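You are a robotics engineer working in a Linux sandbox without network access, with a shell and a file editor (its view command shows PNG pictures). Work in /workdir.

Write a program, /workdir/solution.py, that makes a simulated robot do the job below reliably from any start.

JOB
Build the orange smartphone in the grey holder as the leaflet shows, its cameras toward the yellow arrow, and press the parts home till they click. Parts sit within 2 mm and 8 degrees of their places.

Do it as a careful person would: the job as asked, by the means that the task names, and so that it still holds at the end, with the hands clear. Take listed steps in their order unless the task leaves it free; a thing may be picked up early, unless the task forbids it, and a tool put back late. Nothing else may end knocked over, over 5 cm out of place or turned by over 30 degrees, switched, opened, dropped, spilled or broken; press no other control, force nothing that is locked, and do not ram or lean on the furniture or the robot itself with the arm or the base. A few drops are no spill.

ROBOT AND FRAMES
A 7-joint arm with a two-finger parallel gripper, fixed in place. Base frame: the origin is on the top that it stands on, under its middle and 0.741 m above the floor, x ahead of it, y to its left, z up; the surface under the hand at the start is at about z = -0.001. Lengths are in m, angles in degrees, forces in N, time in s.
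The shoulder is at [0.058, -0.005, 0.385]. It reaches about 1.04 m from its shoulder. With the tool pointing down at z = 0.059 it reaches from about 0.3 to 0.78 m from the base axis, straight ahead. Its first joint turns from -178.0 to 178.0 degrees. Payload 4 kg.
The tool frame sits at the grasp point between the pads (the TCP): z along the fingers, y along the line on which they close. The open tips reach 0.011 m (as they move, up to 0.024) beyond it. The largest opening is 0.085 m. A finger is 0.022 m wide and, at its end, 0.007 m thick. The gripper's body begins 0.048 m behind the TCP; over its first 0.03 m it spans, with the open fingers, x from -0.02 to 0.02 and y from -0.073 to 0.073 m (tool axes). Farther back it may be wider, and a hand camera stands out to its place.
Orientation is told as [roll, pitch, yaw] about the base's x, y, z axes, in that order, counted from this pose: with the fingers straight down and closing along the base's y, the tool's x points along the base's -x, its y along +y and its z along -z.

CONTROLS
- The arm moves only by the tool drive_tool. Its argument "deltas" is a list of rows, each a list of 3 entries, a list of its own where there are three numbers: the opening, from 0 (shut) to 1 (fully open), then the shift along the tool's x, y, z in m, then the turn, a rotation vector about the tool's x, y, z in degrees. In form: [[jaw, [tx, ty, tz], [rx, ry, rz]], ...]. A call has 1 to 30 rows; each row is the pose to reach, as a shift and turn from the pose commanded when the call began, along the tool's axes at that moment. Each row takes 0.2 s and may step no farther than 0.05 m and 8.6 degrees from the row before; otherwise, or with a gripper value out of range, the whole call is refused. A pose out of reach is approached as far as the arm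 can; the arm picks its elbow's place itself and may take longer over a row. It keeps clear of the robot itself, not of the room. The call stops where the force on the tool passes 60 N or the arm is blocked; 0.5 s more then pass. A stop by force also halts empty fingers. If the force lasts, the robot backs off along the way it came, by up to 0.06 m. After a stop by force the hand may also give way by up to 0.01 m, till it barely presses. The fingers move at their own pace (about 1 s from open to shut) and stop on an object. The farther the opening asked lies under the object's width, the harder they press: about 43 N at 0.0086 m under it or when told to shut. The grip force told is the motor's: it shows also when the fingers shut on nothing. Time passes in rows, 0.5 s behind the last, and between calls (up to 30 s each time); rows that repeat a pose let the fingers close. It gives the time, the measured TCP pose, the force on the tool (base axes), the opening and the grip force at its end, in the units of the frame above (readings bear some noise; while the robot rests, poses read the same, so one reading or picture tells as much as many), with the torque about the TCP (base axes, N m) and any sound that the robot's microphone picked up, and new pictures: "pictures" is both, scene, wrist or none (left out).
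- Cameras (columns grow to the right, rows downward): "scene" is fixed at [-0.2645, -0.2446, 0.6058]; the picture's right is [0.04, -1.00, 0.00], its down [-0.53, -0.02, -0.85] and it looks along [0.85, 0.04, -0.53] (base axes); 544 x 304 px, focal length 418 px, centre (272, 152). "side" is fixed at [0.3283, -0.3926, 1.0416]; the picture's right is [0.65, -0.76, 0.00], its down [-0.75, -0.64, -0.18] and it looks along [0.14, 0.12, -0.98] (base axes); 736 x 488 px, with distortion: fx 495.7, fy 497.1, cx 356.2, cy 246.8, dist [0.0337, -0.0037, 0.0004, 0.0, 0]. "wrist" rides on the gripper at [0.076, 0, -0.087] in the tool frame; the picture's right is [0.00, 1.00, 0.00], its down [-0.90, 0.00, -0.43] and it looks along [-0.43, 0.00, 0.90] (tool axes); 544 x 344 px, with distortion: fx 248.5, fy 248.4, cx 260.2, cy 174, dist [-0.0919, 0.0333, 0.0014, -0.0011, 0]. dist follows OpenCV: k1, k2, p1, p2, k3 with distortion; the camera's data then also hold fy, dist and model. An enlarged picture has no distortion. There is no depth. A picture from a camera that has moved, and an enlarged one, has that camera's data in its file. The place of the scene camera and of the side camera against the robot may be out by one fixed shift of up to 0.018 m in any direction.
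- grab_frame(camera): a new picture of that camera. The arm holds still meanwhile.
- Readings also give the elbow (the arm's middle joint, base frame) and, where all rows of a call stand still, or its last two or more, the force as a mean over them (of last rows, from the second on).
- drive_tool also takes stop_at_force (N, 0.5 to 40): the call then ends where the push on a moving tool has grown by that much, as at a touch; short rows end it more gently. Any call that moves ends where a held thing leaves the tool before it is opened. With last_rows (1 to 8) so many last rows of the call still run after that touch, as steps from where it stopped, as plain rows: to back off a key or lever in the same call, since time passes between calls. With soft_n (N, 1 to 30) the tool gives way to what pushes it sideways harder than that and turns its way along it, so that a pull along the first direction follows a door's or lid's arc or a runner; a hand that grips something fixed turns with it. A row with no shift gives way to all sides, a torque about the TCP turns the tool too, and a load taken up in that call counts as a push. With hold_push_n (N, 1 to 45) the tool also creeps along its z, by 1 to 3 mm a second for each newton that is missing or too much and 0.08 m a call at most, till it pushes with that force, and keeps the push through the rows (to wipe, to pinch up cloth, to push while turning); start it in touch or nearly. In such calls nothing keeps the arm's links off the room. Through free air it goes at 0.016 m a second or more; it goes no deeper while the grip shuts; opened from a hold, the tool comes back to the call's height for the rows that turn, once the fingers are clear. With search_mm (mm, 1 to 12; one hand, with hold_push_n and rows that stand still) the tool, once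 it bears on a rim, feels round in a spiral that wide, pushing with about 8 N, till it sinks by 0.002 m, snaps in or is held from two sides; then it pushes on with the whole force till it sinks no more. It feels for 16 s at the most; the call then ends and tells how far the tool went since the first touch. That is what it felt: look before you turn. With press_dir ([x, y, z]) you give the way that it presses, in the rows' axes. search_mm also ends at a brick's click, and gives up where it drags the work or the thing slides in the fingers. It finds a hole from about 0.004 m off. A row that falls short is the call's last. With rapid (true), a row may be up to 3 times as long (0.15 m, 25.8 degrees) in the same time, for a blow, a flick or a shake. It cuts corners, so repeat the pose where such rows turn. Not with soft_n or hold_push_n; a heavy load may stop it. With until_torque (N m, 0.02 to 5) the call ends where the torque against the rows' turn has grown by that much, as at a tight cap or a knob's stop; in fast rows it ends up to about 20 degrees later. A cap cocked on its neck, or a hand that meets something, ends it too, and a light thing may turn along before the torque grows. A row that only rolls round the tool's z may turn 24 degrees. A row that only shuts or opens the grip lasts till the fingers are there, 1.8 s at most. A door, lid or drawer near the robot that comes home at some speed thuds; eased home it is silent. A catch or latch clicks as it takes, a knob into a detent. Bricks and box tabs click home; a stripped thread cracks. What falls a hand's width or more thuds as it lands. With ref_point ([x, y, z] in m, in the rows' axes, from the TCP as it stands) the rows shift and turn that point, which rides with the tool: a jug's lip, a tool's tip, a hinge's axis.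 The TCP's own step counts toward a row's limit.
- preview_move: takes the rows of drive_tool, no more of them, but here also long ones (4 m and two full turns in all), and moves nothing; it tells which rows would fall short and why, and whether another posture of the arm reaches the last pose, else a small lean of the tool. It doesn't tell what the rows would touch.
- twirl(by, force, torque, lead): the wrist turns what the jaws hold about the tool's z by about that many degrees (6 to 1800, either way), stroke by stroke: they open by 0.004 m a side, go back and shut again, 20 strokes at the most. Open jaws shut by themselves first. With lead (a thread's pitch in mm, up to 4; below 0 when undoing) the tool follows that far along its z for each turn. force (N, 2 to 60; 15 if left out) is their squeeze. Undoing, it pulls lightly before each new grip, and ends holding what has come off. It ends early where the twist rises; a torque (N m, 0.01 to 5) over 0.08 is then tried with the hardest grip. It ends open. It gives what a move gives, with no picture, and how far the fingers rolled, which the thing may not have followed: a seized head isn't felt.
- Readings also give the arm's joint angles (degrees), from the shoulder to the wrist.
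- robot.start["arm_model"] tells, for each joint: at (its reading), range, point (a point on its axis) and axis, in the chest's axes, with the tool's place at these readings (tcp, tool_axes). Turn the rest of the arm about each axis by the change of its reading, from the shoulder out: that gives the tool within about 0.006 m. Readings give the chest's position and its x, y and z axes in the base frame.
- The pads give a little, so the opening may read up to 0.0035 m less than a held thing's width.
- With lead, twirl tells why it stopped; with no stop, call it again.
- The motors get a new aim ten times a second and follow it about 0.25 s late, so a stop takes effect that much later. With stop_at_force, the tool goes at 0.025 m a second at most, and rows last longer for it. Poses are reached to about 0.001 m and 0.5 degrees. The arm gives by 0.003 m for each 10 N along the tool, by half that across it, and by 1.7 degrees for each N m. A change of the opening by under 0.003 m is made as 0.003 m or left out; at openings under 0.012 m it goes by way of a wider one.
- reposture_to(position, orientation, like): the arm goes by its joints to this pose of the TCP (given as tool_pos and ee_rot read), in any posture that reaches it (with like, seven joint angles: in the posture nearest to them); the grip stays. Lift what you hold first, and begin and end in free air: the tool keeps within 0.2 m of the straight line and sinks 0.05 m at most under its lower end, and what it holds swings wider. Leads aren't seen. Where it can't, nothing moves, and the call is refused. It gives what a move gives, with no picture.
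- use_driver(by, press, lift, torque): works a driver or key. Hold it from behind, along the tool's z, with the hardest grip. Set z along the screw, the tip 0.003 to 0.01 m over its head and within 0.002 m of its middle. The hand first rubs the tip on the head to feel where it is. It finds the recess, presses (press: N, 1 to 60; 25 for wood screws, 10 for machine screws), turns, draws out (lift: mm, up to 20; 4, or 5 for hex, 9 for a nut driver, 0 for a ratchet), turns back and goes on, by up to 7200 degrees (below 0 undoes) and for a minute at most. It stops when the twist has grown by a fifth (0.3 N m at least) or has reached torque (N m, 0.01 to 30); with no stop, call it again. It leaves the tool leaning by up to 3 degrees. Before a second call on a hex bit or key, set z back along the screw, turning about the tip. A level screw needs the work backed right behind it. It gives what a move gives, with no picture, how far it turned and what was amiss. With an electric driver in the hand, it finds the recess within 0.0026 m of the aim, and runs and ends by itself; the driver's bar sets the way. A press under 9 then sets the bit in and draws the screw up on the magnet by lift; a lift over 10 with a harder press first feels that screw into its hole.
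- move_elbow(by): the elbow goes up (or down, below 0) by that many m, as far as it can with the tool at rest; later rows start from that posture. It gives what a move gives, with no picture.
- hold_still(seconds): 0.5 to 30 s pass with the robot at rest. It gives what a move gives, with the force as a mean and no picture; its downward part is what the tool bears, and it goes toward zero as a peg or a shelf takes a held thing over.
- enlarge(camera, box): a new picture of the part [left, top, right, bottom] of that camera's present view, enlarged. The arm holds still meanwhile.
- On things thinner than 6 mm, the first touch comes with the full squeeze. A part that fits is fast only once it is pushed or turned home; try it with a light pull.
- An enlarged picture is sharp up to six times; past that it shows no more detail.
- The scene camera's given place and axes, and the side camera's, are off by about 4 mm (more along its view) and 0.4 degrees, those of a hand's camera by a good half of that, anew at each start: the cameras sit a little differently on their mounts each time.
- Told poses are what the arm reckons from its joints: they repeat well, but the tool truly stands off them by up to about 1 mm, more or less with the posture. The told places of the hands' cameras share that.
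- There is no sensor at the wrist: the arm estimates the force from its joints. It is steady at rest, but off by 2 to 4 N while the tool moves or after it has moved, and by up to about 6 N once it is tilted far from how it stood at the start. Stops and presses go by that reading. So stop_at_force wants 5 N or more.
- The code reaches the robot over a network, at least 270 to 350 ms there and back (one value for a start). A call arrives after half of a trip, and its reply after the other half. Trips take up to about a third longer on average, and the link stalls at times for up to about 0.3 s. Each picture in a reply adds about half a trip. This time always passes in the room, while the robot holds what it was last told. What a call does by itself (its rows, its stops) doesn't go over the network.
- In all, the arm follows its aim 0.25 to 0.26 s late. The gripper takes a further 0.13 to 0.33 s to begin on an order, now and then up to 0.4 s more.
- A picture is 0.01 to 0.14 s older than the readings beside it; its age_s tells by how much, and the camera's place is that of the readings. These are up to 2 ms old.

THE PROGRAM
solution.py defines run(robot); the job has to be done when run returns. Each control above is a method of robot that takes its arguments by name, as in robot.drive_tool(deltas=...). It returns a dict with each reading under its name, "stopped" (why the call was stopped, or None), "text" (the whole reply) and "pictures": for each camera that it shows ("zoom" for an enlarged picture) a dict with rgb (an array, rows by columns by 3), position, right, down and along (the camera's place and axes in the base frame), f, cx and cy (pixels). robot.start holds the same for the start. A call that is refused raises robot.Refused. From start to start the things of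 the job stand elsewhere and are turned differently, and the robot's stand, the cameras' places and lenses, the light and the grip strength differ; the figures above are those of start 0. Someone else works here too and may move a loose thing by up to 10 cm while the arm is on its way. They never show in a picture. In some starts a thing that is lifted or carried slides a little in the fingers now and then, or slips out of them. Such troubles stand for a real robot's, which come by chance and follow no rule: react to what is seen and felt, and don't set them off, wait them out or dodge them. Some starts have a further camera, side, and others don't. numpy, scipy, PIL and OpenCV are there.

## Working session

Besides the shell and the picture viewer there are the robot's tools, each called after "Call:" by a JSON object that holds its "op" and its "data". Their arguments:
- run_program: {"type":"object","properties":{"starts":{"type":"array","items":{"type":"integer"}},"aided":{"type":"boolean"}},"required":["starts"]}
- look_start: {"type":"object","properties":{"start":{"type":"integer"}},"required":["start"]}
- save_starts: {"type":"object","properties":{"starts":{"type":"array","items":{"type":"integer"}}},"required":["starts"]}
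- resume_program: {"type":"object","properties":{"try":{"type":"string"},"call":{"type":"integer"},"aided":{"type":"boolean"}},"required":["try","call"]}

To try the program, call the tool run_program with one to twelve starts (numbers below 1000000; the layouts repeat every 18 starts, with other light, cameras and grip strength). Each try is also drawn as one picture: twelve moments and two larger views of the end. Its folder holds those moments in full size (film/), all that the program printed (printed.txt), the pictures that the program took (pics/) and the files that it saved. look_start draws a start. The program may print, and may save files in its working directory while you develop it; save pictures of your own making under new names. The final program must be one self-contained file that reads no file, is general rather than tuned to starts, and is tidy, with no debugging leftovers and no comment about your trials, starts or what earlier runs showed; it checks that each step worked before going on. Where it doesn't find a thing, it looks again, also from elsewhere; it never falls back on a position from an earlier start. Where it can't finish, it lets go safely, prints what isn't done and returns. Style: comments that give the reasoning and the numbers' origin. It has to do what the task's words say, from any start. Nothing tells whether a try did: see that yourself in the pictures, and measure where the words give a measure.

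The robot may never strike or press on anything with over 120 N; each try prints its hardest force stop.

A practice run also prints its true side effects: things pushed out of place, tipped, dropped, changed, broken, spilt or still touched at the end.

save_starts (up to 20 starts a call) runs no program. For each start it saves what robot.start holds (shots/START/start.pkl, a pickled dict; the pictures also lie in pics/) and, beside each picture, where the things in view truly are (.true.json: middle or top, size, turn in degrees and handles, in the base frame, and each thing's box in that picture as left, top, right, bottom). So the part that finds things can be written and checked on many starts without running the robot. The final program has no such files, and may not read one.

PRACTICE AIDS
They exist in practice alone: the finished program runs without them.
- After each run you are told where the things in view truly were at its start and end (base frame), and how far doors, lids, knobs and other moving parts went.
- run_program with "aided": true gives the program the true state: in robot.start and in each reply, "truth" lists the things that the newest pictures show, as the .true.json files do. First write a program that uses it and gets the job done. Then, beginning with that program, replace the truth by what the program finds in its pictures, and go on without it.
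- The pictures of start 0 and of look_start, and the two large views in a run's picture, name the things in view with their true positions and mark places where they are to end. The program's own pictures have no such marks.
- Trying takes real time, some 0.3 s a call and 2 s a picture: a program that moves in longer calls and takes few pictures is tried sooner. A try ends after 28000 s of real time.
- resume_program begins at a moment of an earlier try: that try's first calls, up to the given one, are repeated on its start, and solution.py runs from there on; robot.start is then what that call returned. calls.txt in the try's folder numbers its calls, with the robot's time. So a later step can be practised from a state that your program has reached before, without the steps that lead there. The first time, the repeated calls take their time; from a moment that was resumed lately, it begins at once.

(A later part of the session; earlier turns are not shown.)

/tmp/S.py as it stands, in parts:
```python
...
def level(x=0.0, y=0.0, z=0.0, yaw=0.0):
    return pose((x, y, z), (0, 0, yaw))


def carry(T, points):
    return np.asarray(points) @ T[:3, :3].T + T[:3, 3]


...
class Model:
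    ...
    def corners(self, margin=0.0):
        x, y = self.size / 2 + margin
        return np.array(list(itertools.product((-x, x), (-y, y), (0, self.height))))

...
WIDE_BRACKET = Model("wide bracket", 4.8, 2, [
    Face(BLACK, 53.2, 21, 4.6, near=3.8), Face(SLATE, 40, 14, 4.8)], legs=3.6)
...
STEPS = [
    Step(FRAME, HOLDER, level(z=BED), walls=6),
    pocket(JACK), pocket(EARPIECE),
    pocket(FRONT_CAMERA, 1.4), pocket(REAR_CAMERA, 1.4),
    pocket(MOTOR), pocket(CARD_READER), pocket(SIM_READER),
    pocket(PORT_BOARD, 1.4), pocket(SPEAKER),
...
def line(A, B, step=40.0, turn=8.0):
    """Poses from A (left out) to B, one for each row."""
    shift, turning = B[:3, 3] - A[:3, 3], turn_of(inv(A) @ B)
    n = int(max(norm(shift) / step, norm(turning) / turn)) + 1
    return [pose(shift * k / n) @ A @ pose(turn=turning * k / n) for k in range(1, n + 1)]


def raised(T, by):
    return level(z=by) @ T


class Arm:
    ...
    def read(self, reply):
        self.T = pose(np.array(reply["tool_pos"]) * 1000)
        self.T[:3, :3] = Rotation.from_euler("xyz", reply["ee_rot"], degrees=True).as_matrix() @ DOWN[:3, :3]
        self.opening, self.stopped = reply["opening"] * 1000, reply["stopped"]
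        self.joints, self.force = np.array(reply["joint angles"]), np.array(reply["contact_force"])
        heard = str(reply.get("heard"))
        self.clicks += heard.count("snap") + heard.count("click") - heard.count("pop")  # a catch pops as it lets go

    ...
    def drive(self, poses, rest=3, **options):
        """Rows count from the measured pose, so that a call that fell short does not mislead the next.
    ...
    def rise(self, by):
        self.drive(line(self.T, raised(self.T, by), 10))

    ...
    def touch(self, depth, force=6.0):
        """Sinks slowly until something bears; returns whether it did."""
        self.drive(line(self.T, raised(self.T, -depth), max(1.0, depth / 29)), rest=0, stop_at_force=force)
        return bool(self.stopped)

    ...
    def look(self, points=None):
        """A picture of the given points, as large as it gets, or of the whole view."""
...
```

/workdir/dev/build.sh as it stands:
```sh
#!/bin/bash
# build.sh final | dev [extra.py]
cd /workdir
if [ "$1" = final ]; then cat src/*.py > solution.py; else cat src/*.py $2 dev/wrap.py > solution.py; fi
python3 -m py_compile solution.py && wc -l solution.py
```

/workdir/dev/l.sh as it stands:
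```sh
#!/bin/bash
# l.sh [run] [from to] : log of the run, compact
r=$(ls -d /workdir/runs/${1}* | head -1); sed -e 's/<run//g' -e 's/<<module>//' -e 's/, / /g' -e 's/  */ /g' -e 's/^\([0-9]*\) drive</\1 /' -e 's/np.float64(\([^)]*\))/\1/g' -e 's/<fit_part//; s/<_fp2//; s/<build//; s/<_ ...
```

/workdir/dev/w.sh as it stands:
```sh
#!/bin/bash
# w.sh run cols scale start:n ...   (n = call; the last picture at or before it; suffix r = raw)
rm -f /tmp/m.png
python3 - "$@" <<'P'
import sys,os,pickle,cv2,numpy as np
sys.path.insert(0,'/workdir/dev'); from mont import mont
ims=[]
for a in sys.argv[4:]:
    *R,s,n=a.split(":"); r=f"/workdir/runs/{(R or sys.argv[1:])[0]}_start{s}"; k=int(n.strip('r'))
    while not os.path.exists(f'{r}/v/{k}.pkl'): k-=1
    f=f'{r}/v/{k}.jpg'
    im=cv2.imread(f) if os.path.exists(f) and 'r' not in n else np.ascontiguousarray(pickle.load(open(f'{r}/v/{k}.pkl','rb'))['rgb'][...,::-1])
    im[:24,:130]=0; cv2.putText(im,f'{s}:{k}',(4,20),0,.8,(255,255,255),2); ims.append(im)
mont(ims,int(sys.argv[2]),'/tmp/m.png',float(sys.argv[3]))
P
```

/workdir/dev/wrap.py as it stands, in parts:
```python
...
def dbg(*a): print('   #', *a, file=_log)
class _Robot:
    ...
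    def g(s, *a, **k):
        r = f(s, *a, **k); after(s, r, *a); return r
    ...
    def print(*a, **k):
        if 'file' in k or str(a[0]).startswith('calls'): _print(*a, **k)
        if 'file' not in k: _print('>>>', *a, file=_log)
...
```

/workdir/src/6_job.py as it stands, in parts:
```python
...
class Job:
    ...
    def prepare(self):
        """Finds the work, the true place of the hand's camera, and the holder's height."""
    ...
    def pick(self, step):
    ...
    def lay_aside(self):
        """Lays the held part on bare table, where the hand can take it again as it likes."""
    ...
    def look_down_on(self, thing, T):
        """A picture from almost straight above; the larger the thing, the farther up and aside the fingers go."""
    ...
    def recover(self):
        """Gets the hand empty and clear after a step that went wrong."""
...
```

```bash
cd /workdir && cat src/5_bench.py
```

```text
# ----------------------------------------------------------------- the bench

MAT, STAND = 3.8, 7.0  # a mat's thickness, and the height of the stands that carry the parts on it
SURVEY = 310.0  # the TCP's height for looking round, above the leaflets
CARRY = 72.0  # the TCP's height above the table on the way, clear of the finished phone
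LIKELY, SURE = 0.45, 0.7  # the least score of a thing that is partly hidden, and the most that another thing gets
TILE = 130.0  # so much of the table shows the smallest part well enough in one picture
CELL, REACH = 1.5, 800  # the size of a cell in the map of the table, and how many there are to each side
FLAT = (2, 2, 0.01, 0.1, 0.1, 5)  # how far off the pose of a level thing at a known height may be
AFAR = (4, 4, 1.5, 0.1, 0.1, 5)  # the same for a level thing seen from high up, whose size tells little of its height
LEVEL = (4, 4, 4, 0.1, 0.1, 5)  # the same for a level thing seen from close by
FREE = (6, 6, 6, 8, 8, 5)  # the same for a thing that lies anyhow
# Points on the outside of the hand and its camera, and of the wrist behind them, in the tool's axes.
HULL = np.array([(93, 0, -93), (80, 25, -85), (80, -25, -85), (-51, 0, -78), (45, 0, -150), (-45, 0, -150)]
                + [(0, side * y, z) for side in (1, -1) for y, z in ((45, -20), (70, -55), (45, -150))])
WRIST = np.array([(0, y, z) for y in (-55, 55) for z in (-230, -310, -390)])
# What a wide view shows at a pixel: bare table; that or the kit's mats; that or anything that they surround.
BARE, FLOORING, LOW = range(3)


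def floor_masks(view):
    """The table is the commonest colour with little red in it; the mats have still less."""
    tint = hue(cv2.blur(view.rgb, (3, 3)))[0]
    cool = tint[(tint[..., 0] < -0.1) & (tint[..., 1] > tint[..., 2] + 0.08)]
    table = np.median(cool, axis=0) if len(cool) else np.array([-0.3, 0.2, 0.1])
    bare = (norm(tint - table, axis=2) < 0.11).astype(np.uint8)
    plain = cv2.morphologyEx(bare | (tint[..., 0] < table[0]), cv2.MORPH_OPEN, np.ones((5, 5)))
    return cv2.medianBlur(bare, 3), cv2.morphologyEx(plain, cv2.MORPH_CLOSE, np.ones((19, 19))), binary_fill_holes(plain)


class Bench:
    """Finds things, and keeps track of where they are and where there is room."""

    def __init__(self, robot, arm):
        self.robot, self.arm = robot, arm
        self.at = {}  # the latest pose of each thing whose place is known
        self.last = {}  # where each lost part was last
        self.fallen = set()  # the parts that may not be face up
        self.shapes = {}  # the shape that each part shows
        self.stands = {}  # boxes round the stands that parts were taken from
        self.mirages = []  # (part, pose) where a closer look did not find it
        self.overviews = []  # (wide view, its three masks)
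        self.table = 0.0
        self.mats = np.zeros((2 * REACH + 1,) * 2)  # a map of the table; positive where the latest views show a mat

    def shape(self, part):
        return self.shapes.get(part, part)

    def note(self, part, shape, T):
        """The kit is laid out the way round that it goes in, so of like turns the one nearest to the holder's is taken."""
        if shape.folds:
            askew = yaw_of(T) - yaw_of(self.at[HOLDER])
            turn = wrap(askew, 360 / shape.folds) - askew
        elif tilt_of(T) > 10:  # a round part that leans is to be taken across its level diameter
            turn = np.degrees(np.arctan2(T[2, 1], T[2, 0]))
        else:  # and a level one square to the stands near it, or the fingers might take its own stand along
            nearest = min((box[0] for box in self.fixtures()), key=lambda P: apart(P, T))
            turn = (yaw_of(nearest) - yaw_of(T)) * (shape is part)
        self.at[part], self.shapes[part] = T @ level(yaw=turn), shape

    def lose(self, part, T):
        self.at.pop(part, None)
        self.last[part] = T

    def find_holder(self):
        """The fixed cameras suggest where the holder is and the hand's camera confirms it."""
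        def suggestions():
            for camera in sorted(set(self.robot.start["pictures"]) - {"wrist"}):
                view = View(self.robot.grab_frame(camera=camera)["pictures"][camera])
                yield from (s.T for s in spot(view, HOLDER, level(450, 0, self.table), 850)[:2] if s.score > 0.3)
            for bearing, distance in itertools.product((0, -40, 40, -80, 80), (400, 650)):
                yield level(yaw=bearing) @ level(distance, 0, self.table)

        for guess in suggestions():
            for sighting in spot(self.oversee(guess[:3, 3]), HOLDER, guess, 250, spread=(5, 5, 10, 0.1, 0.1, 5)):
                if sighting.score > 0.5:
                    self.at[HOLDER], self.table = flattened(sighting.T), sighting.T[2, 3]
                    return
        raise Trouble("the holder is not in sight")

    def oversee(self, point):
        """Takes a wide view from high above a point, or from as near to that as the arm gets."""
        arm = self.arm
        out = point[:2] - arm.shoulder[:2]
        place = arm.shoulder[:2] + out * np.clip(norm(out), 300, 670) / norm(out)
        arm.jaw = 0
        arm.travel(arm.upright(*place, SURVEY, np.copysign(90, arm.joints[6])), SURVEY)
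        view = arm.look()
        self.chart(view)
        return view

    def chart(self, view):
        masks = floor_masks(view)
        self.overviews.append((view, masks))
        mats = cv2.morphologyEx((masks[FLOORING] > masks[BARE]).astype(np.uint8), cv2.MORPH_OPEN,
                                cv2.getStructuringElement(cv2.MORPH_ELLIPSE, (13, 13)))
        (column, row), n = (view.T[:2, 3] / CELL).astype(int), 220
        points = lattice(level(column * CELL, row * CELL), n, CELL, self.table + MAT / 2)
        votes = cv2.remap(2.0 * mats - 1, view.pixels(points).astype(np.float32), None, cv2.INTER_LINEAR)
        window = self.mats[REACH + row - n:REACH + row + n + 1, REACH + column - n:REACH + column + n + 1]
        window += 0.6 * view.shows(points) * (votes - window)

    def tiles(self, near, half):
        """Enlarged pictures of the table round the holder, outward from `near`, each with the pose of its middle."""
        tiles = carry(self.at[HOLDER], [(x * TILE, y * TILE, 0) for x in range(-3, 4) for y in (-2, -1, 0, 1)])
        tiles = [near] + [t for t in tiles if norm(t[:2] - near[:2]) > 30]
        while tiles:
            # The hand stays where it is for as long as that gives a good view of some tile.
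            offsets = abs(carry(inv(self.arm.T), tiles))
            handy = (offsets[:, 0] < 55) & (offsets[:, 1] < 210) & (self.arm.T[2, 3] > SURVEY - 10)
            k = np.argmin(norm(tiles - near, axis=1) - 1000 * handy)
            tile = tiles.pop(k)
            if not handy[k]:
                try:
                    self.oversee(tile)
                except Trouble as trouble:
                    print(f"{trouble}; looking elsewhere")
                    continue
            middle = level(*tile[:2], self.table + 6, yaw_of(self.arm.T))
            yield self.arm.look(carry(middle, [(x, y, 0) for x in (-half, half) for y in (-half, half)])), middle

    def survey(self, parts):
        """Looks over the table until each of the parts has been seen clearly."""
        best = dict.fromkeys(sorted(parts, key=lambda part: -part.size.prod()), LIKELY)
        half = TILE / 2 + 20 + 0.7 * min(part.size.max() for part in parts)
        for view, middle in self.tiles(self.at[HOLDER][:3, 3], half):
            for sighting in (s for part in best if best[part] < SURE for s in spot(view, part, middle, half + 15, spread=AFAR)):
                part, z = sighting.shape, np.clip(sighting.T[2, 3], self.table, self.table + MAT + STAND)
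                T = view.slide(flattened(sighting.T), z)
                # Screws, pockets and chips look like small parts, and these like each other.
                unsure = [p for p in parts if best[p] < SURE or p.size.max() < 30]
                if not self.may_lie_at(T, LOW) or part.size.max() < 30 and not self.vacant(T[:3, 3], 0, *unsure):
                    continue
                rivals = [p for p in parts if p is part or p in self.at and apart(self.at[p], T) < 6]
                score, bar = sighting.seen_in(view), max(best[p] for p in rivals)
                if score < max(bar - 0.1, 0.3) or bar > 0.85:
                    continue
                close = self.arm.look(carry(T, part.corners(16)))
                score = max([s.seen_in(close) for s in spot(close, part, T, 5, 8, AFAR)], default=0)
                if score > bar:
                    for rival in rivals:
                        best[rival] = LIKELY
                        self.at.pop(rival, None)
                    best[part] = score
                    self.note(part, part, T)
            if min(best.values()) >= SURE:
                return

    def may_lie_at(self, T, layer):
        """Rules out the pictures on the leaflets, and with FLOORING also other people's things."""
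        return self.seen_against(T[None, :3, 3], layer).max() > 0 or apart(T, self.at[HOLDER]) < 100

    def credit(self, part, shape, T):
        """How far a sighting is to be believed, going by where it is."""
        # The top of another thing may look like the part; any patch of one colour may look like its plain back.
        patches = [(P @ level(face.x, face.y), face.w * face.h) for thing, P in self.at.items()
                   if thing is not part and apart(T, P) < 100 and (thing in (HOLDER, FRAME) or not self.covered(thing))
                   for face in (thing.faces[:1] if shape is part and thing is not HOLDER else thing.faces)]
        if shape is not part:
            patches += [(P @ level(*np.add(low, high) / 2), np.subtract(high, low)[:2].prod()) for P, low, high in self.fixtures()]
        twin = any(apart(T, P) < 5 and 0.35 < area / shape.size.prod() < 2 for P, area in patches)
        misled = sum(p is part and apart(T, P) < 5 for p, P in self.mirages)
        return self.may_lie_at(T, LOW if shape is part else FLOORING) * 0.55 ** twin * 0.85 ** misled

    def search(self, part):
        """Finds a lost part, however it lies. What might be it is enlarged and read, outward from where it was."""
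        near, half = self.last.get(part, self.at[HOLDER]), TILE / 2 + 12 + 0.7 * part.size.max()
        best, read = Sighting(0.4, None, None), []
        self.fallen.add(part)
        for k, (view, middle) in enumerate(self.tiles(near[:3, 3], half)):
            on_holder = apart(middle, self.at[HOLDER]) < half + 60
            hints = [s.T for z in (0, BED)[:1 + on_holder] for shape in [part] + part.overturned
                     for s in spot(view, shape, raised(middle, z), half + 15, spread=AFAR)
                     if s.score > (0.25 if shape is part else 0.45) and self.credit(part, shape, self.land(view, s.T)) > 0.6]
            hints += [T for T in blobs(view, part, middle, half) if apart(T, self.at[HOLDER]) > 30
                      and self.credit(part, part.overturned[0], self.land(view, T)) > 0.6 and self.vacant(T[:3, 3], 2, HOLDER)]
            for T in [self.land(view, T) for T in hints]:
                if best.score < 0.65 and not any(apart(T, P) < 6 for P in read):
                    read.append(T)
                    close = self.arm.look(carry(T, part.corners(16)))
                    for sighting in self.readings(part, close, T, 6 + part.size.max() / 8):
                        P = self.land(close, flattened(sighting.T))
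                        score = sighting.score * self.credit(part, sighting.shape, P) * (1 - apart(P, near) / 2000)
                        if score > best.score:
                            best = Sighting(score, P, sighting.shape)
            if best.score > (0.65 if k < 4 else 0.55):
                break
        if best.T is None:
            raise Trouble(f"the {part.name} is not in sight")
        self.note(part, part, best.T)  # how it lies is left to a closer look
        if best.shape is part and best.score > SURE:
            self.fallen.discard(part)

    def land(self, view, T):
        """Moves a pose along the line of sight onto whatever is known to be there."""
        ray = np.array([view.slide(T, self.table + z) for z in np.arange(36.5, -1, -1)])
        return ray[np.argmax(self.depths(ray[:, :3, 3], None) > 0)]

    def readings(self, part, view, T, radius):
        """How a part may lie within `radius` of T, going by one picture; the likeliest way comes first."""
        low = flattened(self.land(view, T))
        heights = {3 * round(z / 3) for z in (T[2, 3], low[2, 3], self.table + MAT + STAND)}
        flat = [view.slide(flattened(T), z) for z in heights]
        leaning = [raised(low, 4) @ level(yaw=yaw) @ pose(turn=(0, tilt, 0)) for yaw in range(0, 360, 45)
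                   for tilt in (20, 40, 58) if np.sin(np.radians(tilt)) * part.size.min() < BED]
        found = []
        # A plain shape also fits the outline of the part face up, so it has to fit much better.
        ways = [([part], flat + [T] * int(tilt_of(T) > 3), FREE, 1), ([part], leaning, FREE, 0.9),
                (part.overturned[:1], flat, FREE, 0.8), (part.overturned[1:], flat, LEVEL, 0.78)]
        for shapes, guesses, spread, weight in ways if part in self.fallen else ways[:2]:
            if not any(s.score > SURE and s.shape is part for s in found):
                found += [Sighting(s.score * weight, s.T, shape) for shape in shapes for guess in guesses
                          for s in spot(view, shape, guess, radius, spread=spread)[:1]
                          if shape is not part or part not in self.fallen or shows_face(view, part, s.T)]
        return sorted((s for s in found if s.score > LIKELY), key=lambda s: -s.score)

    def examine(self, part):
        """Measures a loose part from close by, however it lies and whatever it lies on; returns the view."""
        arm, T = self.arm, self.at[part]
        self.lose(part, T)
        view = arm.look(carry(T, part.corners(16)))
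        found = self.readings(part, view, T, 16)
        if not found:
            self.mirages.append((part, T))
            raise Trouble(f"the {part.name} is not where it was")
        T, shape = found[0].T, found[0].shape
        if shape is part and tilt_of(T) > 10 and part.size.max() < 30:
            # In one picture a small thing's tilt looks like its mirror image; a second picture tells them apart.
            here = arm.T
            arm.move(arm.within_reach(pose(45 * flattened(here)[:3, 0]) @ here))
            views = [view, arm.look(carry(T, part.corners(16)))]
            arm.move(here)
            T = max((fit(part, views, s.T, FREE, 2) for s in found[:8] if s.shape is part), key=lambda f: f[1])[0]
        if shape is not part:  # a bare outline tells little of the distance
            T = flattened(fit(shape, [view], self.land(view, flattened(T)), FLAT, 2)[0])
        # The tilt of a small thing is uncertain: it counts only if it lifts a corner noticeably.
        elif np.ptp(carry(T, shape.corners())[::2, 2]) < 1.5 or tilt_of(T) < 1.5:
            T = flattened(fit(shape, [view], flattened(T), LEVEL)[0])
            T = view.slide(T, max(T[2, 3], self.table))
            self.fallen.discard(part)
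        if shape in part.overturned[1:]:
            T, shape = on_side(view, part, shape, T), part
        self.note(part, shape, T)
        return view

    def fixtures(self):
        return [(self.at[HOLDER], low, high) for low, high in HOLDER_BOXES] + list(self.stands.values())

    def covered(self, part):
        return self.overlap(carry(self.at[part], [(0, 0, part.height)]), part) > 0

    def depths(self, points, but):
        """How far each point would have to rise to be clear of the table, the mats and all things but one."""
        column, row = np.clip(points[:, :2] / CELL + REACH + 0.5, 0, 2 * REACH).astype(int).T
        depths = self.table + MAT * (self.mats[row, column] > 0) - points[:, 2]
        boxes = self.fixtures() + [self.shape(thing).box(T, 0.3) for thing, T in self.at.items() if thing not in (HOLDER, but)]
        span = norm(np.ptp(points, axis=0)) + 110
        for T, low, high in boxes:
            if norm(T[:2, 3] - points[0, :2]) < span:
                q = carry(inv(T), points)
                over = ((q[:, :2] > low[:2]) & (q[:, :2] < high[:2])).all(1) & (tilt_of(T) < 50 or q[:, 2] > low[2])
                sunk = T is self.at.get(FRAME) and np.max([face.depth(q[over]) for face in FRAME.faces[2:]], 0) > 1
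                depths[over] = np.maximum(depths[over], high[2] - (RIM - FLOOR) * sunk - q[over, 2])
        return depths

    def overlap(self, points, but):
        return self.depths(points, but).max()

    def vacant(self, points, margin, *but):
        """Whether points, seen from above, are `margin` clear of all known things but some."""
        return np.all([(abs(carry(inv(flattened(T)), points)[..., :2]) > self.shape(thing).size / 2 + margin).any(-1)
                       for thing, T in self.at.items() if thing not in but], 0)

    def seen_against(self, points, layer):
        """For each wide view, 1 where it shows a point against that layer, -1 against anything else, 0 if not at all."""
        votes = []
        for view, masks in self.overviews:
            column, row = np.moveaxis(np.clip(view.pixels(points), 0, view.shape - 1).round().astype(int), -1, 0)
            votes.append(view.shows(points) * (2 * masks[layer][row, column].astype(int) - 1))
        return np.array(votes)

    def bare(self, points, but=None):
        return (self.seen_against(points, BARE).sum(0) > 0) & self.vacant(points, 3, but)

    def doubts(self, T):
        """How many points of the hand would be where the camera has not seen through to the table."""
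        return (self.seen_against(carry(T, HULL), LOW).max(0) < 1).sum()

    def roomy(self, T, but):
        """Whether a hand that leans far has only low things under it, and only flooring where it comes close."""
        points = carry(T, np.vstack([HULL, WRIST]))
        below, heights = points * (1, 1, 0) + (0, 0, self.table), points[:, 2] - self.table
        return (((self.seen_against(below, LOW).max(0) > 0) | (heights > 280))
                & ((self.seen_against(below, FLOORING).max(0) > 0) | (heights > 50))
                & (self.bare(below, but) | (heights > MAT + STAND + 10))).all()
```

```bash
cd /workdir && dev/l.sh 045_start28 703 760 | grep -v 'look<' | cut -c1-190 | head -70; grep -n "====== wide" runs/034_start10/log.txt | head -3; python3 - <<'E'
import json,glob
for s in (10,28):
  for f in glob.glob(f'/workdir/shots/{s}/pics/*.true.json'):
    for t in json.load(open(f))['things']:
        if 'bracket' in t['name']: print(s,f[-18:],t)
E
```

```text
703 press<seat_part 6 t 1379.7 [374.7 -71.7 59.7] [-0.3 0.0 -46.4] F [-0.3 0.7 1.6] o 0.0 34.3 
704 follow<travel<travel<look_down_on 7 t 1381.9 [407.9 -116.7 124.7] [0.0 0.1 -46.4] F [-0.2 1.9 3.3] o 0.0 34.3 [-30 38 -16 121 24 24 129] 
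 # fit locate frame [705] [377.51 -84.06 20.16 -136.34 0.0] d [-0.39 0.42 0.0 0.05 0.0]
 # RES ====== wide bracket call 705 real 1599
 # RES plan wide bracket 0 [332.26 -275.17 7.09 -128.14 0.0] (w 53.2 yaw -90 shift 0.0 lean 0 foot 0 turn 0 doubts 4)
706 follow<travel<travel<approach 27 t 1391.1 [332.5 -275.3 67.6] [-0.1 0.2 141.9] F [-1.9 5.2 3.8] o 83.6 0.1 [-33 46 17 119 -40 20 45] 
 # readings 707 [(0.97 0 [333.96 -276.18 5.55 -128.6 2.52]) (0.97 0 [333.96 -276.18 5.55 -128.6 2.52])]
 # RES examine 707 0 [333.96 -276.18 5.55 -128.6 2.52]
 # RES plan wide bracket 0 [333.96 -276.18 5.55 -128.6 2.52] (w 53.2 yaw -90 shift 0.0 lean 0 foot 0 turn tip0 doubts 4)
708 follow<pick 7 t 1394.3 [334.7 -275.0 29.9] [2.4 -0.1 141.4] F [-1.3 3.8 2.1] o 58.5 0.1 
709 touch<pick 22 {stop_at_force: 6.0} t 1396.7 [335.1 -275.7 25.6] [2.3 -0.1 141.4] F [1.0 2.0 4.0] o 58.5 0.1 row 8y 
710 jog<settle<pick 8 t 1399.1 [334.6 -275.1 27.0] [2.4 -0.1 141.4] F [-0.6 1.5 2.0] o 58.5 0.1 
711 grip<pick 1 t 1400.6 [334.9 -274.9 27.5] [2.2 -0.1 141.4] F [0.4 3.3 3.5] o 54.7 1.2 
712 grip<pick 1 t 1403.6 [334.5 -275.2 30.7] [1.7 -0.2 141.5] F [-4.5 2.8 6.6] o 45.2 4.2 row 1: the held thing left the tool; th 
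>>> the arm stopped in row 1: the held thing left the tool; the commanded pose is now the measured one
713 grip<recover<attempt 1 t 1405.0 [334.7 -274.5 29.4] [1.8 -0.2 141.4] F [-2.3 3.0 0.7] o 58.1 0.1 
714 follow<move<recover<attempt 4 t 1406.6 [334.7 -274.3 68.3] [2.1 -0.2 141.5] F [-1.6 2.5 1.4] o 58.1 0.1 
 # RES ====== wide bracket call 714 real 1619
 # RES plan wide bracket 0 [333.96 -276.18 5.55 -128.6 2.52] (w 21 yaw 180 shift 0.0 lean 0 foot 0 turn tip-2 doubts 2)
715 follow<travel<travel<approach 17 t 1411.5 [334.6 -276.6 68.3] [0.6 -0.1 51.5] F [-3.4 2.3 1.8] o 51.3 0.0 [-18 52 40 118 -63 35 -25] 
 # readings 716 [(0.94 0 [339.77 -271.96 6.3 -120.68 2.48]) (0.94 0 [339.76 -271.97 6.32 -120.69 2.49])]
 # RES examine 716 0 [339.77 -271.96 6.3 -120.68 2.48]
 # RES plan wide bracket 0 [339.77 -271.96 6.3 -120.68 2.48] (w 21 yaw 180 shift 0.0 lean 0 foot 0 turn tip-2 doubts 2)
717 follow<pick 7 t 1414.7 [339.7 -271.7 33.4] [-0.3 0.2 59.1] F [0.4 2.4 2.5] o 25.8 0.1 
718 touch<pick 22 {stop_at_force: 6.0} t 1418.5 [339.2 -271.7 23.7] [-0.3 0.2 59.1] F [-1.8 1.8 2.1] o 25.8 0.8 row 15 
719 jog<settle<pick 8 t 1420.9 [340.1 -271.5 28.8] [-0.3 0.3 59.1] F [0.4 3.3 2.3] o 25.8 0.1 
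720 grip<pick 1 t 1422.4 [340.0 -271.5 28.7] [-0.3 0.3 59.1] F [0.4 3.4 2.3] o 23.1 0.0 
721 grip<pick 1 t 1424.5 [339.6 -271.2 30.0] [-0.6 0.2 59.0] F [-1.5 3.7 6.1] o 20.7 42.8 
722 pick<attempt 9 t 1427.1 [340.1 -271.4 67.0] [-0.7 0.0 59.0] F [-2.8 1.6 2.5] o 20.7 42.9 
723 follow<travel<lay_aside 9 t 1433.0 [264.7 -358.5 69.2] [0.3 -2.3 45.1] F [-1.0 3.4 4.0] o 20.7 43.1 [-35 54 41 114 -61 40 -18] 
724 follow<move<travel<lay_aside 4 t 1434.6 [264.0 -357.5 34.8] [0.0 -2.7 44.6] F [0.4 3.0 3.3] o 20.7 42.5 [-37 58 38 114 -68 37 -13] 
725 touch<lay_aside 25 {stop_at_force: 6.0} t 1438.5 [264.3 -357.5 22.6] [0.0 -2.7 44.6] F [0.3 2.3 3.7] o 20.7 42.8 row 15 
726 grip<let_go<lay_aside 1 t 1439.9 [264.2 -357.5 22.6] [0.0 -2.7 44.6] F [0.2 2.3 3.5] o 24.5 0.0 
727 let_go<lay_aside 5 t 1441.7 [264.0 -357.5 38.7] [0.0 -2.7 44.6] F [-1.6 2.0 2.2] o 24.5 0.0 
 # RES ====== wide bracket call 727 real 1657
 # RES plan wide bracket 0 [264.62 -356.95 0.1 -135.18 0.53] (w 53.2 yaw -90 shift 0.0 lean 0 foot 0 turn tip0 doubts 0)
728 follow<travel<travel<approach 17 t 1446.1 [265.5 -357.5 68.3] [-0.4 0.0 135.0] F [-0.7 3.7 2.7] o 83.6 0.0 [-46 48 21 114 -40 25 52] 
 # readings 729 [(0.84 0 [266.09 -356.66 -2.46 -135.56 2.18]) (0.84 0 [266.09 -356.66 -2.46 -135.56 2.18])]
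 # RES examine 729 0 [266.09 -356.66 -2.46 -135.56 2.18]
 # RES plan wide bracket 0 [266.09 -356.66 -2.46 -135.56 2.18] (w 53.2 yaw -90 shift 0.0 lean 0 foot 0 turn tip0 doubts 0)
730 follow<pick 7 t 1449.5 [265.9 -355.7 22.4] [1.9 0.0 134.4] F [-1.5 3.5 2.1] o 58.5 0.1 
731 touch<pick 22 {stop_at_force: 6.0} t 1451.6 [266.4 -356.3 20.3] [1.8 0.0 134.4] F [-1.4 1.5 2.8] o 58.5 0.3 row 6y 
732 jog<settle<pick 6 t 1453.6 [266.1 -355.7 21.6] [1.9 0.0 134.5] F [-0.5 5.0 2.6] o 58.5 0.1 
733 jog<settle<pick 6 t 1455.6 [266.1 -355.8 22.0] [1.9 0.0 134.5] F [-1.7 2.9 1.0] o 58.5 0.0 
734 grip<pick 1 t 1457.1 [266.1 -355.8 22.0] [1.9 0.0 134.5] F [-1.8 2.7 0.8] o 54.4 0.1 
735 grip<pick 1 t 1459.0 [265.6 -356.3 24.8] [2.3 0.1 134.3] F [-4.1 1.6 14.6] o 45.2 1.6 
>>> the fingers missed the wide bracket
736 grip<recover<attempt 1 t 1461.5 [265.9 -355.4 25.6] [2.1 0.1 134.3] F [-1.9 2.5 3.5] o 58.8 0.1 
737 follow<move<recover<attempt 5 t 1463.3 [266.2 -355.8 64.8] [2.1 0.1 134.3] F [-1.1 3.8 2.7] o 58.8 0.1 
738 follow<move<recover<attempt 4 t 1464.9 [265.8 -355.8 68.5] [2.1 0.1 134.3] F [-0.9 4.1 3.1] o 58.8 0.0 
 # RES ====== wide bracket call 738 real 1673
 # RES plan wide bracket 0 [266.09 -356.66 -2.46 -135.56 2.18] (w 53.2 yaw -90 shift 0.0 lean 0 foot 0 turn tip0 doubts 0)
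739 follow<travel<travel<approach 6 t 1467.5 [266.7 -355.6 68.3] [2.1 0.0 134.3] F [-1.8 4.4 3.4] o 83.6 0.0 [-43 48 23 115 -39 24 49] 
 # readings 740 [(0.83 0 [266.96 -349.91 -2.7 -149.69 1.47]) (0.83 0 [266.96 -349.91 -2.71 -149.69 1.48])]
 # fit examine wide bracket [740] [267.15 -350.05 -2.32 -150.32 0.09] d [-0.09 0.21 0.38] [-0.01 -0.09 -0.64] share 0.84
 # RES examine 740 0 [267.15 -350.05 -2.32 -150.32 0.0]
 # RES plan wide bracket 0 [267.15 -350.05 -2.32 -150.32 0.0] (w 53.2 yaw -90 shift 0.0 lean 0 foot 0 turn 0 doubts 0)
741 follow<travel<travel<approach 8 t 1471.1 [267.3 -350.3 68.6] [0.1 0.1 120.1] F [-2.8 1.7 4.2] o 83.6 0.1 [-43 48 24 116 -44 25 41] 
 # readings 742 [(0.85 0 [266.9 -350.03 -2.5 -149.61 1.72]) (0.62 0 [268.29 -354.65 6.12 -150.19 5.6])]
 # RES examine 742 0 [266.9 -350.03 -2.5 -149.61 1.72]
 # RES plan wide bracket 0 [266.9 -350.03 -2.5 -149.61 1.72] (w 53.2 yaw -90 shift 0.0 lean 0 foot 0 turn tip0 doubts 0)
743 follow<pick 7 t 1474.4 [267.1 -349.4 21.7] [1.9 -0.1 120.1] F [-2.1 3.3 2.6] o 58.8 0.0 
744 touch<pick 22 {stop_at_force: 6.0} t 1476.7 [267.9 -349.6 20.1] [1.4 0.0 120.2] F [-0.9 2.5 4.6] o 58.8 0.3 row 8y 
745 jog<settle<pick 8 t 1479.1 [266.6 -349.7 21.5] [1.5 0.0 120.2] F [-1.2 3.4 4.1] o 58.8 0.0 
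746 jog<settle<pick 8 t 1481.5 [267.4 -350.0 21.2] [1.5 0.0 120.2] F [-0.4 4.5 1.0] o 58.8 0.1 
747 jog<settle<pick 6 t 1483.5 [267.4 -350.0 21.3] [1.5 0.0 120.2] F [-2.1 5.1 2.9] o 58.8 0.0 
748 jog<settle<pick 6 t 1485.5 [267.2 -350.0 21.7] [1.5 0.0 120.2] F [-2.1 2.8 3.2] o 58.8 0.0 
749 grip<pick 1 t 1487.0 [266.9 -349.9 22.0] [1.8 -0.1 120.2] F [-1.4 2.0 1.8] o 54.7 0.1 
750 grip<pick 1 t 1489.2 [267.5 -349.8 25.4] [2.0 0.2 120.2] F [-0.5 4.0 13.1] o 42.2 1.6 
>>> the fingers missed the wide bracket
993:   # RES ====== wide bracket call 648 real 956
1016:   # RES ====== wide bracket call 663 real 982
1034:   # RES ====== wide bracket call 675 real 995
10 00_wrist.true.json {'name': 'wide board bracket', 'centre': [0.334, -0.276, 0.009], 'size': [0.053, 0.021, 0.005], 'yaw': -129.0, 'tilt': 2, 'foot_top_z': [0.006, 0.013]}
10 00_wrist.true.json {'name': 'narrow antenna bracket', 'centre': [0.34, -0.27, 0.008], 'size': [0.053, 0.014, 0.004], 'yaw': -138.0, 'tilt': 0, 'foot_top_z': [0.006, 0.01]}
10 000_side.true.json {'name': 'wide board bracket', 'centre': [0.334, -0.276, 0.009], 'size': [0.053, 0.021, 0.005], 'yaw': -129.0, 'tilt': 2, 'foot_top_z': [0.006, 0.013], 'box': [423, 133, 451, 151]}
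10 000_side.true.json {'name': 'narrow antenna bracket', 'centre': [0.34, -0.27, 0.008], 'size': [0.053, 0.014, 0.004], 'yaw': -138.0, 'tilt': 0, 'foot_top_z': [0.006, 0.01], 'box': [419, 140, 446, 147]}
10 00_scene.true.json {'name': 'wide board bracket', 'centre': [0.334, -0.276, 0.009], 'size': [0.053, 0.021, 0.005], 'yaw': -129.0, 'tilt': 2, 'foot_top_z': [0.006, 0.013], 'box': [262, 122, 278, 134]}
10 00_scene.true.json {'name': 'narrow antenna bracket', 'centre': [0.34, -0.27, 0.008], 'size': [0.053, 0.014, 0.004], 'yaw': -138.0, 'tilt': 0, 'foot_top_z': [0.006, 0.01]}
28 00_wrist.true.json {'name': 'wide board bracket', 'centre': [0.334, -0.276, 0.007], 'size': [0.053, 0.021, 0.005], 'yaw': -129.0, 'tilt': 2, 'foot_top_z': [0.004, 0.011]}
28 00_wrist.true.json {'name': 'narrow antenna bracket', 'centre': [0.34, -0.27, 0.006], 'size': [0.053, 0.014, 0.004], 'yaw': -138.0, 'tilt': 0, 'foot_top_z': [0.004, 0.008]}
28 000_side.true.json {'name': 'wide board bracket', 'centre': [0.334, -0.276, 0.007], 'size': [0.053, 0.021, 0.005], 'yaw': -129.0, 'tilt': 2, 'foot_top_z': [0.004, 0.011], 'box': [501, 247, 520, 263]}
28 000_side.true.json {'name': 'narrow antenna bracket', 'centre': [0.34, -0.27, 0.006], 'size': [0.053, 0.014, 0.004], 'yaw': -138.0, 'tilt': 0, 'foot_top_z': [0.004, 0.008], 'box': [498, 244, 508, 254]}
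28 00_scene.true.json {'name': 'wide board bracket', 'centre': [0.334, -0.276, 0.007], 'size': [0.053, 0.021, 0.005], 'yaw': -129.0, 'tilt': 2, 'foot_top_z': [0.004, 0.011], 'box': [292, 128, 310, 140]}
28 00_scene.true.json {'name': 'narrow antenna bracket', 'centre': [0.34, -0.27, 0.006], 'size': [0.053, 0.014, 0.004], 'yaw': -138.0, 'tilt': 0, 'foot_top_z': [0.004, 0.008]}
```

```bash
cd /workdir && dev/w.sh 045 3 0.9 28:707r 28:716r 28:729r 28:740r 28:760r 28:790r; dev/l.sh 045_start28 751 900 | grep -E 'RES (=|plan|exam)|>>>|grip<pick' | cut -c1-170 | head -40
```

```text
 # RES ====== wide bracket call 752 real 1691
 # RES plan wide bracket 0 [266.9 -350.03 -2.5 -149.61 1.72] (w 21 yaw 180 shift 0.0 lean 0 foot 0 turn tip-2 doubts 0)
 # RES examine 757 0 [267.53 -346.58 -1.45 -153.48 1.88]
 # RES plan wide bracket 0 [267.53 -346.58 -1.45 -153.48 1.88] (w 21 yaw 180 shift 0.0 lean 0 foot 0 turn tip-2 doubts 0)
761 grip<pick 1 t 1514.7 [267.9 -346.4 21.1] [-0.1 -0.3 26.9] F [-2.5 2.5 2.0] o 23.1 0.0 
762 grip<pick 1 t 1516.6 [267.9 -346.0 22.5] [-0.2 -0.1 26.9] F [-1.0 1.6 3.9] o 20.7 42.8 
 # RES ====== wide bracket call 768 real 1721
 # RES plan wide bracket 0 [254.31 -367.71 -1.55 -162.77 0.24] (w 53.2 yaw -90 shift 0.0 lean 0 foot 0 turn 0 doubts 0)
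 # RES examine 770 0 [255.18 -368.67 -2.68 -162.81 0.0]
 # RES plan wide bracket 0 [255.18 -368.67 -2.68 -162.81 0.0] (w 53.2 yaw -90 shift 0.0 lean 0 foot 0 turn 0 doubts 0)
774 grip<pick 1 t 1546.0 [255.1 -368.2 20.6] [0.0 0.1 107.4] F [-2.6 2.8 2.6] o 54.7 0.1 
775 grip<pick 1 t 1548.5 [255.5 -369.2 23.1] [0.1 0.3 107.1] F [-1.5 2.7 8.5] o 44.9 0.3 
>>> the fingers missed the wide bracket
 # RES ====== wide bracket call 778 real 1735
 # RES plan wide bracket 0 [255.07 -368.26 -3.53 -162.9 0.0] (w 53.2 yaw -90 shift 0.0 lean 0 foot 0 turn 0 doubts 0)
 # RES examine 780 0 [255.41 -368.67 -2.61 -163.96 0.0]
 # RES plan wide bracket 0 [255.41 -368.67 -2.61 -163.96 0.0] (w 53.2 yaw -90 shift 0.0 lean 0 foot 0 turn 0 doubts 0)
786 grip<pick 1 t 1570.7 [254.9 -368.7 20.3] [-0.1 -0.2 106.2] F [-1.4 2.0 3.3] o 54.7 0.1 
787 grip<pick 1 t 1572.8 [255.5 -369.4 23.1] [-0.1 -0.2 106.2] F [-1.1 2.8 8.3] o 44.9 0.5 
>>> the fingers missed the wide bracket
 # RES ====== wide bracket call 790 real 1751
 # RES plan wide bracket 0 [255.41 -368.67 -2.61 -163.96 0.0] (w 21 yaw 0 shift 0.0 lean 0 foot 0 turn 0 doubts 0)
 # RES examine 792 0 [253.7 -368.6 -1.8 -163.29 0.0]
 # RES plan wide bracket 0 [253.7 -368.6 -1.8 -163.29 0.0] (w 21 yaw 0 shift 0.0 lean 0 foot 0 turn 0 doubts 0)
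797 grip<pick 1 t 1595.2 [254.3 -368.5 24.1] [-0.1 -0.1 -163.1] F [0.0 1.7 1.4] o 22.4 0.1 
798 grip<pick 1 t 1596.6 [254.6 -368.8 25.5] [-0.1 -0.2 -163.1] F [-0.6 1.2 6.8] o 11.6 0.1 
>>> the fingers missed the wide bracket
 # RES ====== wide bracket call 800 real 1764
 # RES plan wide bracket 0 [254.41 -368.44 -0.35 -163.24 0.0] (w 21 yaw 0 shift 15.6 lean 0 foot 0 turn 0 doubts 0)
 # RES examine 802 0 [251.64 -362.07 -1.53 -165.08 0.0]
 # RES plan wide bracket 0 [251.64 -362.07 -1.53 -165.08 0.0] (w 53.2 yaw -90 shift 17.0 lean 0 foot 0 turn 0 doubts 0)
 # RES plan wide bracket 0 [258.14 -371.52 2.96 -164.86 0.0] (w 53.2 yaw 90 shift 0.0 lean 0 foot 0 turn 0 doubts 0)
 # RES examine 816 0 [255.87 -370.32 -2.69 -164.53 0.0]
 # RES plan wide bracket 0 [255.87 -370.32 -2.69 -164.53 0.0] (w 53.2 yaw 90 shift 0.0 lean 0 foot 0 turn 0 doubts 0)
822 grip<pick 1 t 1649.7 [255.6 -371.1 20.4] [-0.1 -0.4 -74.8] F [-1.8 2.0 2.1] o 54.4 0.1 
823 grip<pick 1 t 1651.7 [256.2 -371.3 22.7] [-0.3 -0.3 -74.9] F [-1.4 2.5 4.1] o 44.9 0.7 row 1: the held thing left the tool; th 
>>> the arm stopped in row 1: the held thing left the tool; the commanded pose is now the measured one
 # RES ====== wide bracket call 825 real 1804
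 # RES plan wide bracket 0 [255.91 -370.7 -3.53 -164.47 0.0] (w 53.2 yaw 90 shift 0.0 lean 0 foot 0 turn 0 doubts 0)
 # RES examine 827 0 [259.2 -370.47 -2.49 -164.28 0.0]
```

View /tmp/m.png

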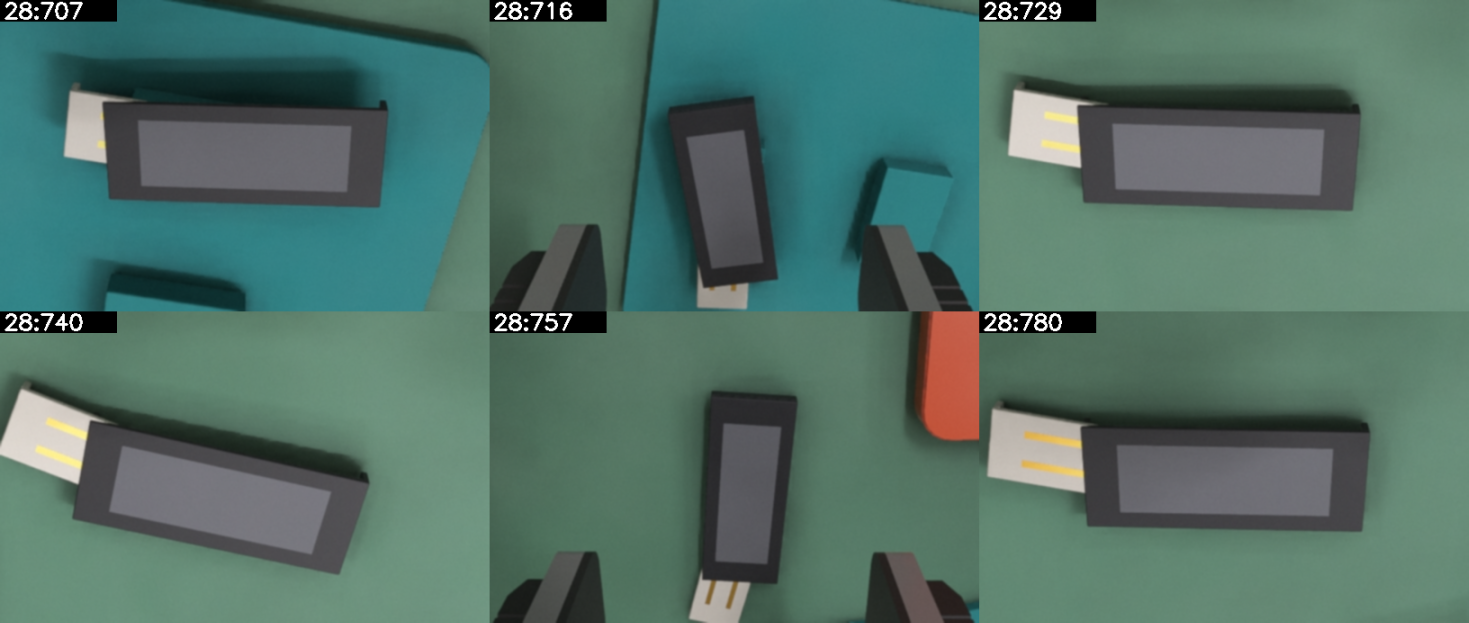

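```bash
cd /workdir && cat dev/x15.py dev/cases.py; cat src/1_geometry.py | sed -n 1,67p
```

```text
def run(robot):
    job = Job(robot); arm, bench = job.arm, job.bench
    job.prepare(); _N[0] = 0
    step = [x for x in STEPS if x not in job.built][0]; seat = job.seat(step); part = step.part
    def report():
        view = job.look_down_on(FRAME, job.at[FRAME]); job.locate(FRAME, view); out = []
        for st in job.built[1:]:
            if not st.proud and st.part is not SPEAKER:
                S = spot(view, st.part, job.seat(st), 4, 6, FLAT)
                out.append((st.part.name[:4], S and (round(float(S[0].score), 2), (inv(job.seat(st)) @ S[0].T)[:2, 3].round(1).tolist())))
        dbg('TEST', out)
    exec(CFG['code'], globals() | locals())
    print('\n' * 30)
# cases(('040_start3', state, call, code), ...) writes cfg.json and builds with x15
import json,re,os
def cases(*L, x='dev/x15.py'):
    C=[]
    for r,st,call,code in L:
        t=[float(m[1]) for l in open(f'/workdir/runs/{r}/log.txt') if l.startswith(f'{call} ') and (m:=re.search(r' t (\S+)',l))][0]
        C.append(dict(time=t,state=f'/workdir/runs/{r}/state/{st}.pkl',code=code))
    json.dump({'cases':C},open('/workdir/dev/cfg.json','w')); os.system(f'/workdir/dev/build.sh dev {x}')
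"""Builds the orange smartphone in its holder, in the leaflet's order.

Lengths are in mm and angles in degrees; poses are 4 x 4 matrices in the base frame.
"""
import contextlib
import copy
import functools
import itertools
from dataclasses import dataclass

import cv2
import numpy as np
from scipy.ndimage import binary_fill_holes
from scipy.spatial.transform import Rotation


class Trouble(Exception):
    """A step did not work out."""


# ------------------------------------------------------------------ geometry

DOWN = np.diag([-1.0, 1.0, -1.0, 1.0])  # the tool's axes at roll = pitch = yaw = 0
inv = np.linalg.inv
norm = np.linalg.norm


def pose(place=(0, 0, 0), turn=(0, 0, 0)):
    T = np.eye(4)
    T[:3, :3] = cv2.Rodrigues(np.radians(np.asarray(turn, float)))[0]
    T[:3, 3] = place
    return T


def level(x=0.0, y=0.0, z=0.0, yaw=0.0):
    return pose((x, y, z), (0, 0, yaw))


def carry(T, points):
    return np.asarray(points) @ T[:3, :3].T + T[:3, 3]


def turn_of(T):
    return Rotation.from_matrix(T[:3, :3]).as_rotvec(degrees=True)


def yaw_of(T):
    return np.degrees(np.arctan2(-T[0, 1], T[1, 1]))


def tilt_of(T):
    return np.degrees(np.arccos(min(1.0, abs(T[2, 2]))))


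def flattened(T):
    return level(*T[:3, 3], yaw_of(T))


def wrap(angle, period=360.0):
    return (angle + period / 2) % period - period / 2


def apart(A, B):
    """Distance between two poses as seen from above."""
    return norm(A[:2, 3] - B[:2, 3])
```

```bash
cd /workdir && cat > dev/x16.py <<'E'
def run(robot):
    job = Job(robot); arm, bench = job.arm, job.bench
    job.prepare()
    step = [s for s in STEPS if s.part is WIDE_BRACKET][0]; part = step.part
    exec(open('/workdir/dev/e16.txt').read(), globals() | locals())
    print('\n' * 30)
E
cat > dev/e16.txt <<'E'
_g = job.grips
job.grips = lambda p, l: ((g, c) for g, c in _g(p, l) if g.width < 30)
_lg = job.let_go
for deep in (1.5, 5, 10):
    def lg():
        start = raised(arm.T, -deep)
        arm.drive([start, start] + line(start, start @ level(0, 24), 2) , rest=1)
        dbg('TEST rub', deep, arm.force)
        arm.look(carry(arm.T @ job.hold.T, part.corners(30)))
        arm.rise(deep + 12); arm.look(carry(arm.T @ job.hold.T, part.corners(30))); arm.touch(24)
        _lg()
    job.let_go = lg
    try:
        job.pick(step); job.lay_aside()
    except Trouble as t: print(t); job.recover()
    job.look_down_on(part, job.at[part])
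E
echo '{"only":["frame","wide"]}' > dev/cfg.json; dev/build.sh dev dev/x16.py
```

```text
1826 solution.py
```

Call:
{"op": "run_program", "data": {"starts": [10,28]}}

```text
start 10: the program ran to its end; ended at 173 s after 93 calls; force stops 0; side effects: none; picture: runs/046_start10/film.png
truly, at the start (base frame, m): small phone frame middle [0.422, 0.079, 0.011], turned -144.0 degrees; phone earpiece middle [0.552, -0.049, 0.011], turned -144.0 degrees; headphone jack middle [0.625, 0.004, 0.011], turned -144.0 degrees; sim reader middle [0.514, 0.078, 0.011], turned -144.0 degrees; memory card reader middle [0.551, 0.105, 0.011], turned -144.0 degrees; vibration motor middle [0.482, 0.123, 0.011], turned -144.0 degrees; phone loudspeaker middle [0.256, -0.144, 0.011], turned -138.0 degrees; rear camera middle [0.515, -0.076, 0.012], turned -144.0 degrees; front camera middle [0.59, -0.022, 0.011], turned -144.0 degrees; small main board middle [0.494, -0.017, 0.01], turned -144.0 degrees; large shield middle [0.551, 0.025, 0.011], turned -144.0 degrees; small shield middle [0.591, 0.054, 0.011], turned -144.0 degrees; charging port board middle [0.483, 0.186, 0.011], turned -144.0 degrees; small phone battery middle [0.201, -0.093, 0.011], turned -138.0 degrees; wide board bracket middle [0.334, -0.276, 0.009], turned -129.0 degrees; narrow antenna bracket middle [0.34, -0.27, 0.008], turned -138.0 degrees
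truly, at the end (base frame, m): small phone frame middle [0.422, 0.079, 0.011], turned -144.0 degrees; phone earpiece middle [0.552, -0.049, 0.011], turned -144.0 degrees; headphone jack middle [0.625, 0.004, 0.011], turned -144.0 degrees; sim reader middle [0.514, 0.078, 0.011], turned -144.0 degrees; memory card reader middle [0.551, 0.105, 0.011], turned -144.0 degrees; vibration motor middle [0.482, 0.123, 0.011], turned -144.0 degrees; phone loudspeaker middle [0.256, -0.144, 0.011], turned -138.0 degrees; rear camera middle [0.515, -0.076, 0.012], turned -144.0 degrees; front camera middle [0.59, -0.022, 0.011], turned -144.0 degrees; small main board middle [0.494, -0.017, 0.01], turned -144.0 degrees; large shield middle [0.551, 0.025, 0.011], turned -144.0 degrees; small shield middle [0.591, 0.054, 0.011], turned -144.0 degrees; charging port board middle [0.483, 0.186, 0.011], turned -144.0 degrees; small phone battery middle [0.201, -0.093, 0.011], turned -138.0 degrees; wide board bracket middle [0.457, -0.232, 0.001], turned -135.0 degrees; narrow antenna bracket middle [0.468, -0.224, 0.0], turned -145.0 degrees
calls 93 real 139 cpu 17

start 28: the program ran to its end; ended at 191 s after 103 calls; force stops 0; side effects: none; picture: runs/046_start28/film.png
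truly, at the start (base frame, m): small phone frame middle [0.422, 0.079, 0.009], turned -144.0 degrees; phone earpiece middle [0.552, -0.049, 0.009], turned -144.0 degrees; headphone jack middle [0.625, 0.004, 0.009], turned -144.0 degrees; sim reader middle [0.514, 0.078, 0.009], turned -144.0 degrees; memory card reader middle [0.551, 0.105, 0.009], turned -144.0 degrees; vibration motor middle [0.482, 0.123, 0.009], turned -144.0 degrees; phone loudspeaker middle [0.256, -0.144, 0.009], turned -138.0 degrees; rear camera middle [0.515, -0.076, 0.01], turned -144.0 degrees; front camera middle [0.59, -0.022, 0.009], turned -144.0 degrees; small main board middle [0.494, -0.017, 0.008], turned -144.0 degrees; large shield middle [0.551, 0.025, 0.008], turned -144.0 degrees; small shield middle [0.591, 0.054, 0.008], turned -144.0 degrees; charging port board middle [0.483, 0.186, 0.009], turned -144.0 degrees; small phone battery middle [0.201, -0.093, 0.009], turned -138.0 degrees; wide board bracket middle [0.334, -0.276, 0.007], turned -129.0 degrees; narrow antenna bracket middle [0.34, -0.27, 0.006], turned -138.0 degrees
truly, at the end (base frame, m): small phone frame middle [0.422, 0.079, 0.009], turned -144.0 degrees; phone earpiece middle [0.552, -0.049, 0.009], turned -144.0 degrees; headphone jack middle [0.625, 0.004, 0.009], turned -144.0 degrees; sim reader middle [0.514, 0.078, 0.009], turned -144.0 degrees; memory card reader middle [0.551, 0.105, 0.009], turned -144.0 degrees; vibration motor middle [0.482, 0.123, 0.009], turned -144.0 degrees; phone loudspeaker middle [0.256, -0.144, 0.009], turned -138.0 degrees; rear camera middle [0.515, -0.076, 0.01], turned -144.0 degrees; front camera middle [0.59, -0.022, 0.009], turned -144.0 degrees;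 small main board middle [0.494, -0.017, 0.008], turned -144.0 degrees; large shield middle [0.551, 0.025, 0.008], turned -144.0 degrees; small shield middle [0.591, 0.054, 0.008], turned -144.0 degrees; charging port board middle [0.483, 0.186, 0.009], turned -144.0 degrees; small phone battery middle [0.201, -0.093, 0.009], turned -138.0 degrees; wide board bracket middle [0.09, -0.249, -0.001], turned 22.0 degrees; narrow antenna bracket middle [0.08, -0.252, -0.002], turned 11.0 degrees
calls 103 real 162 cpu 20
```

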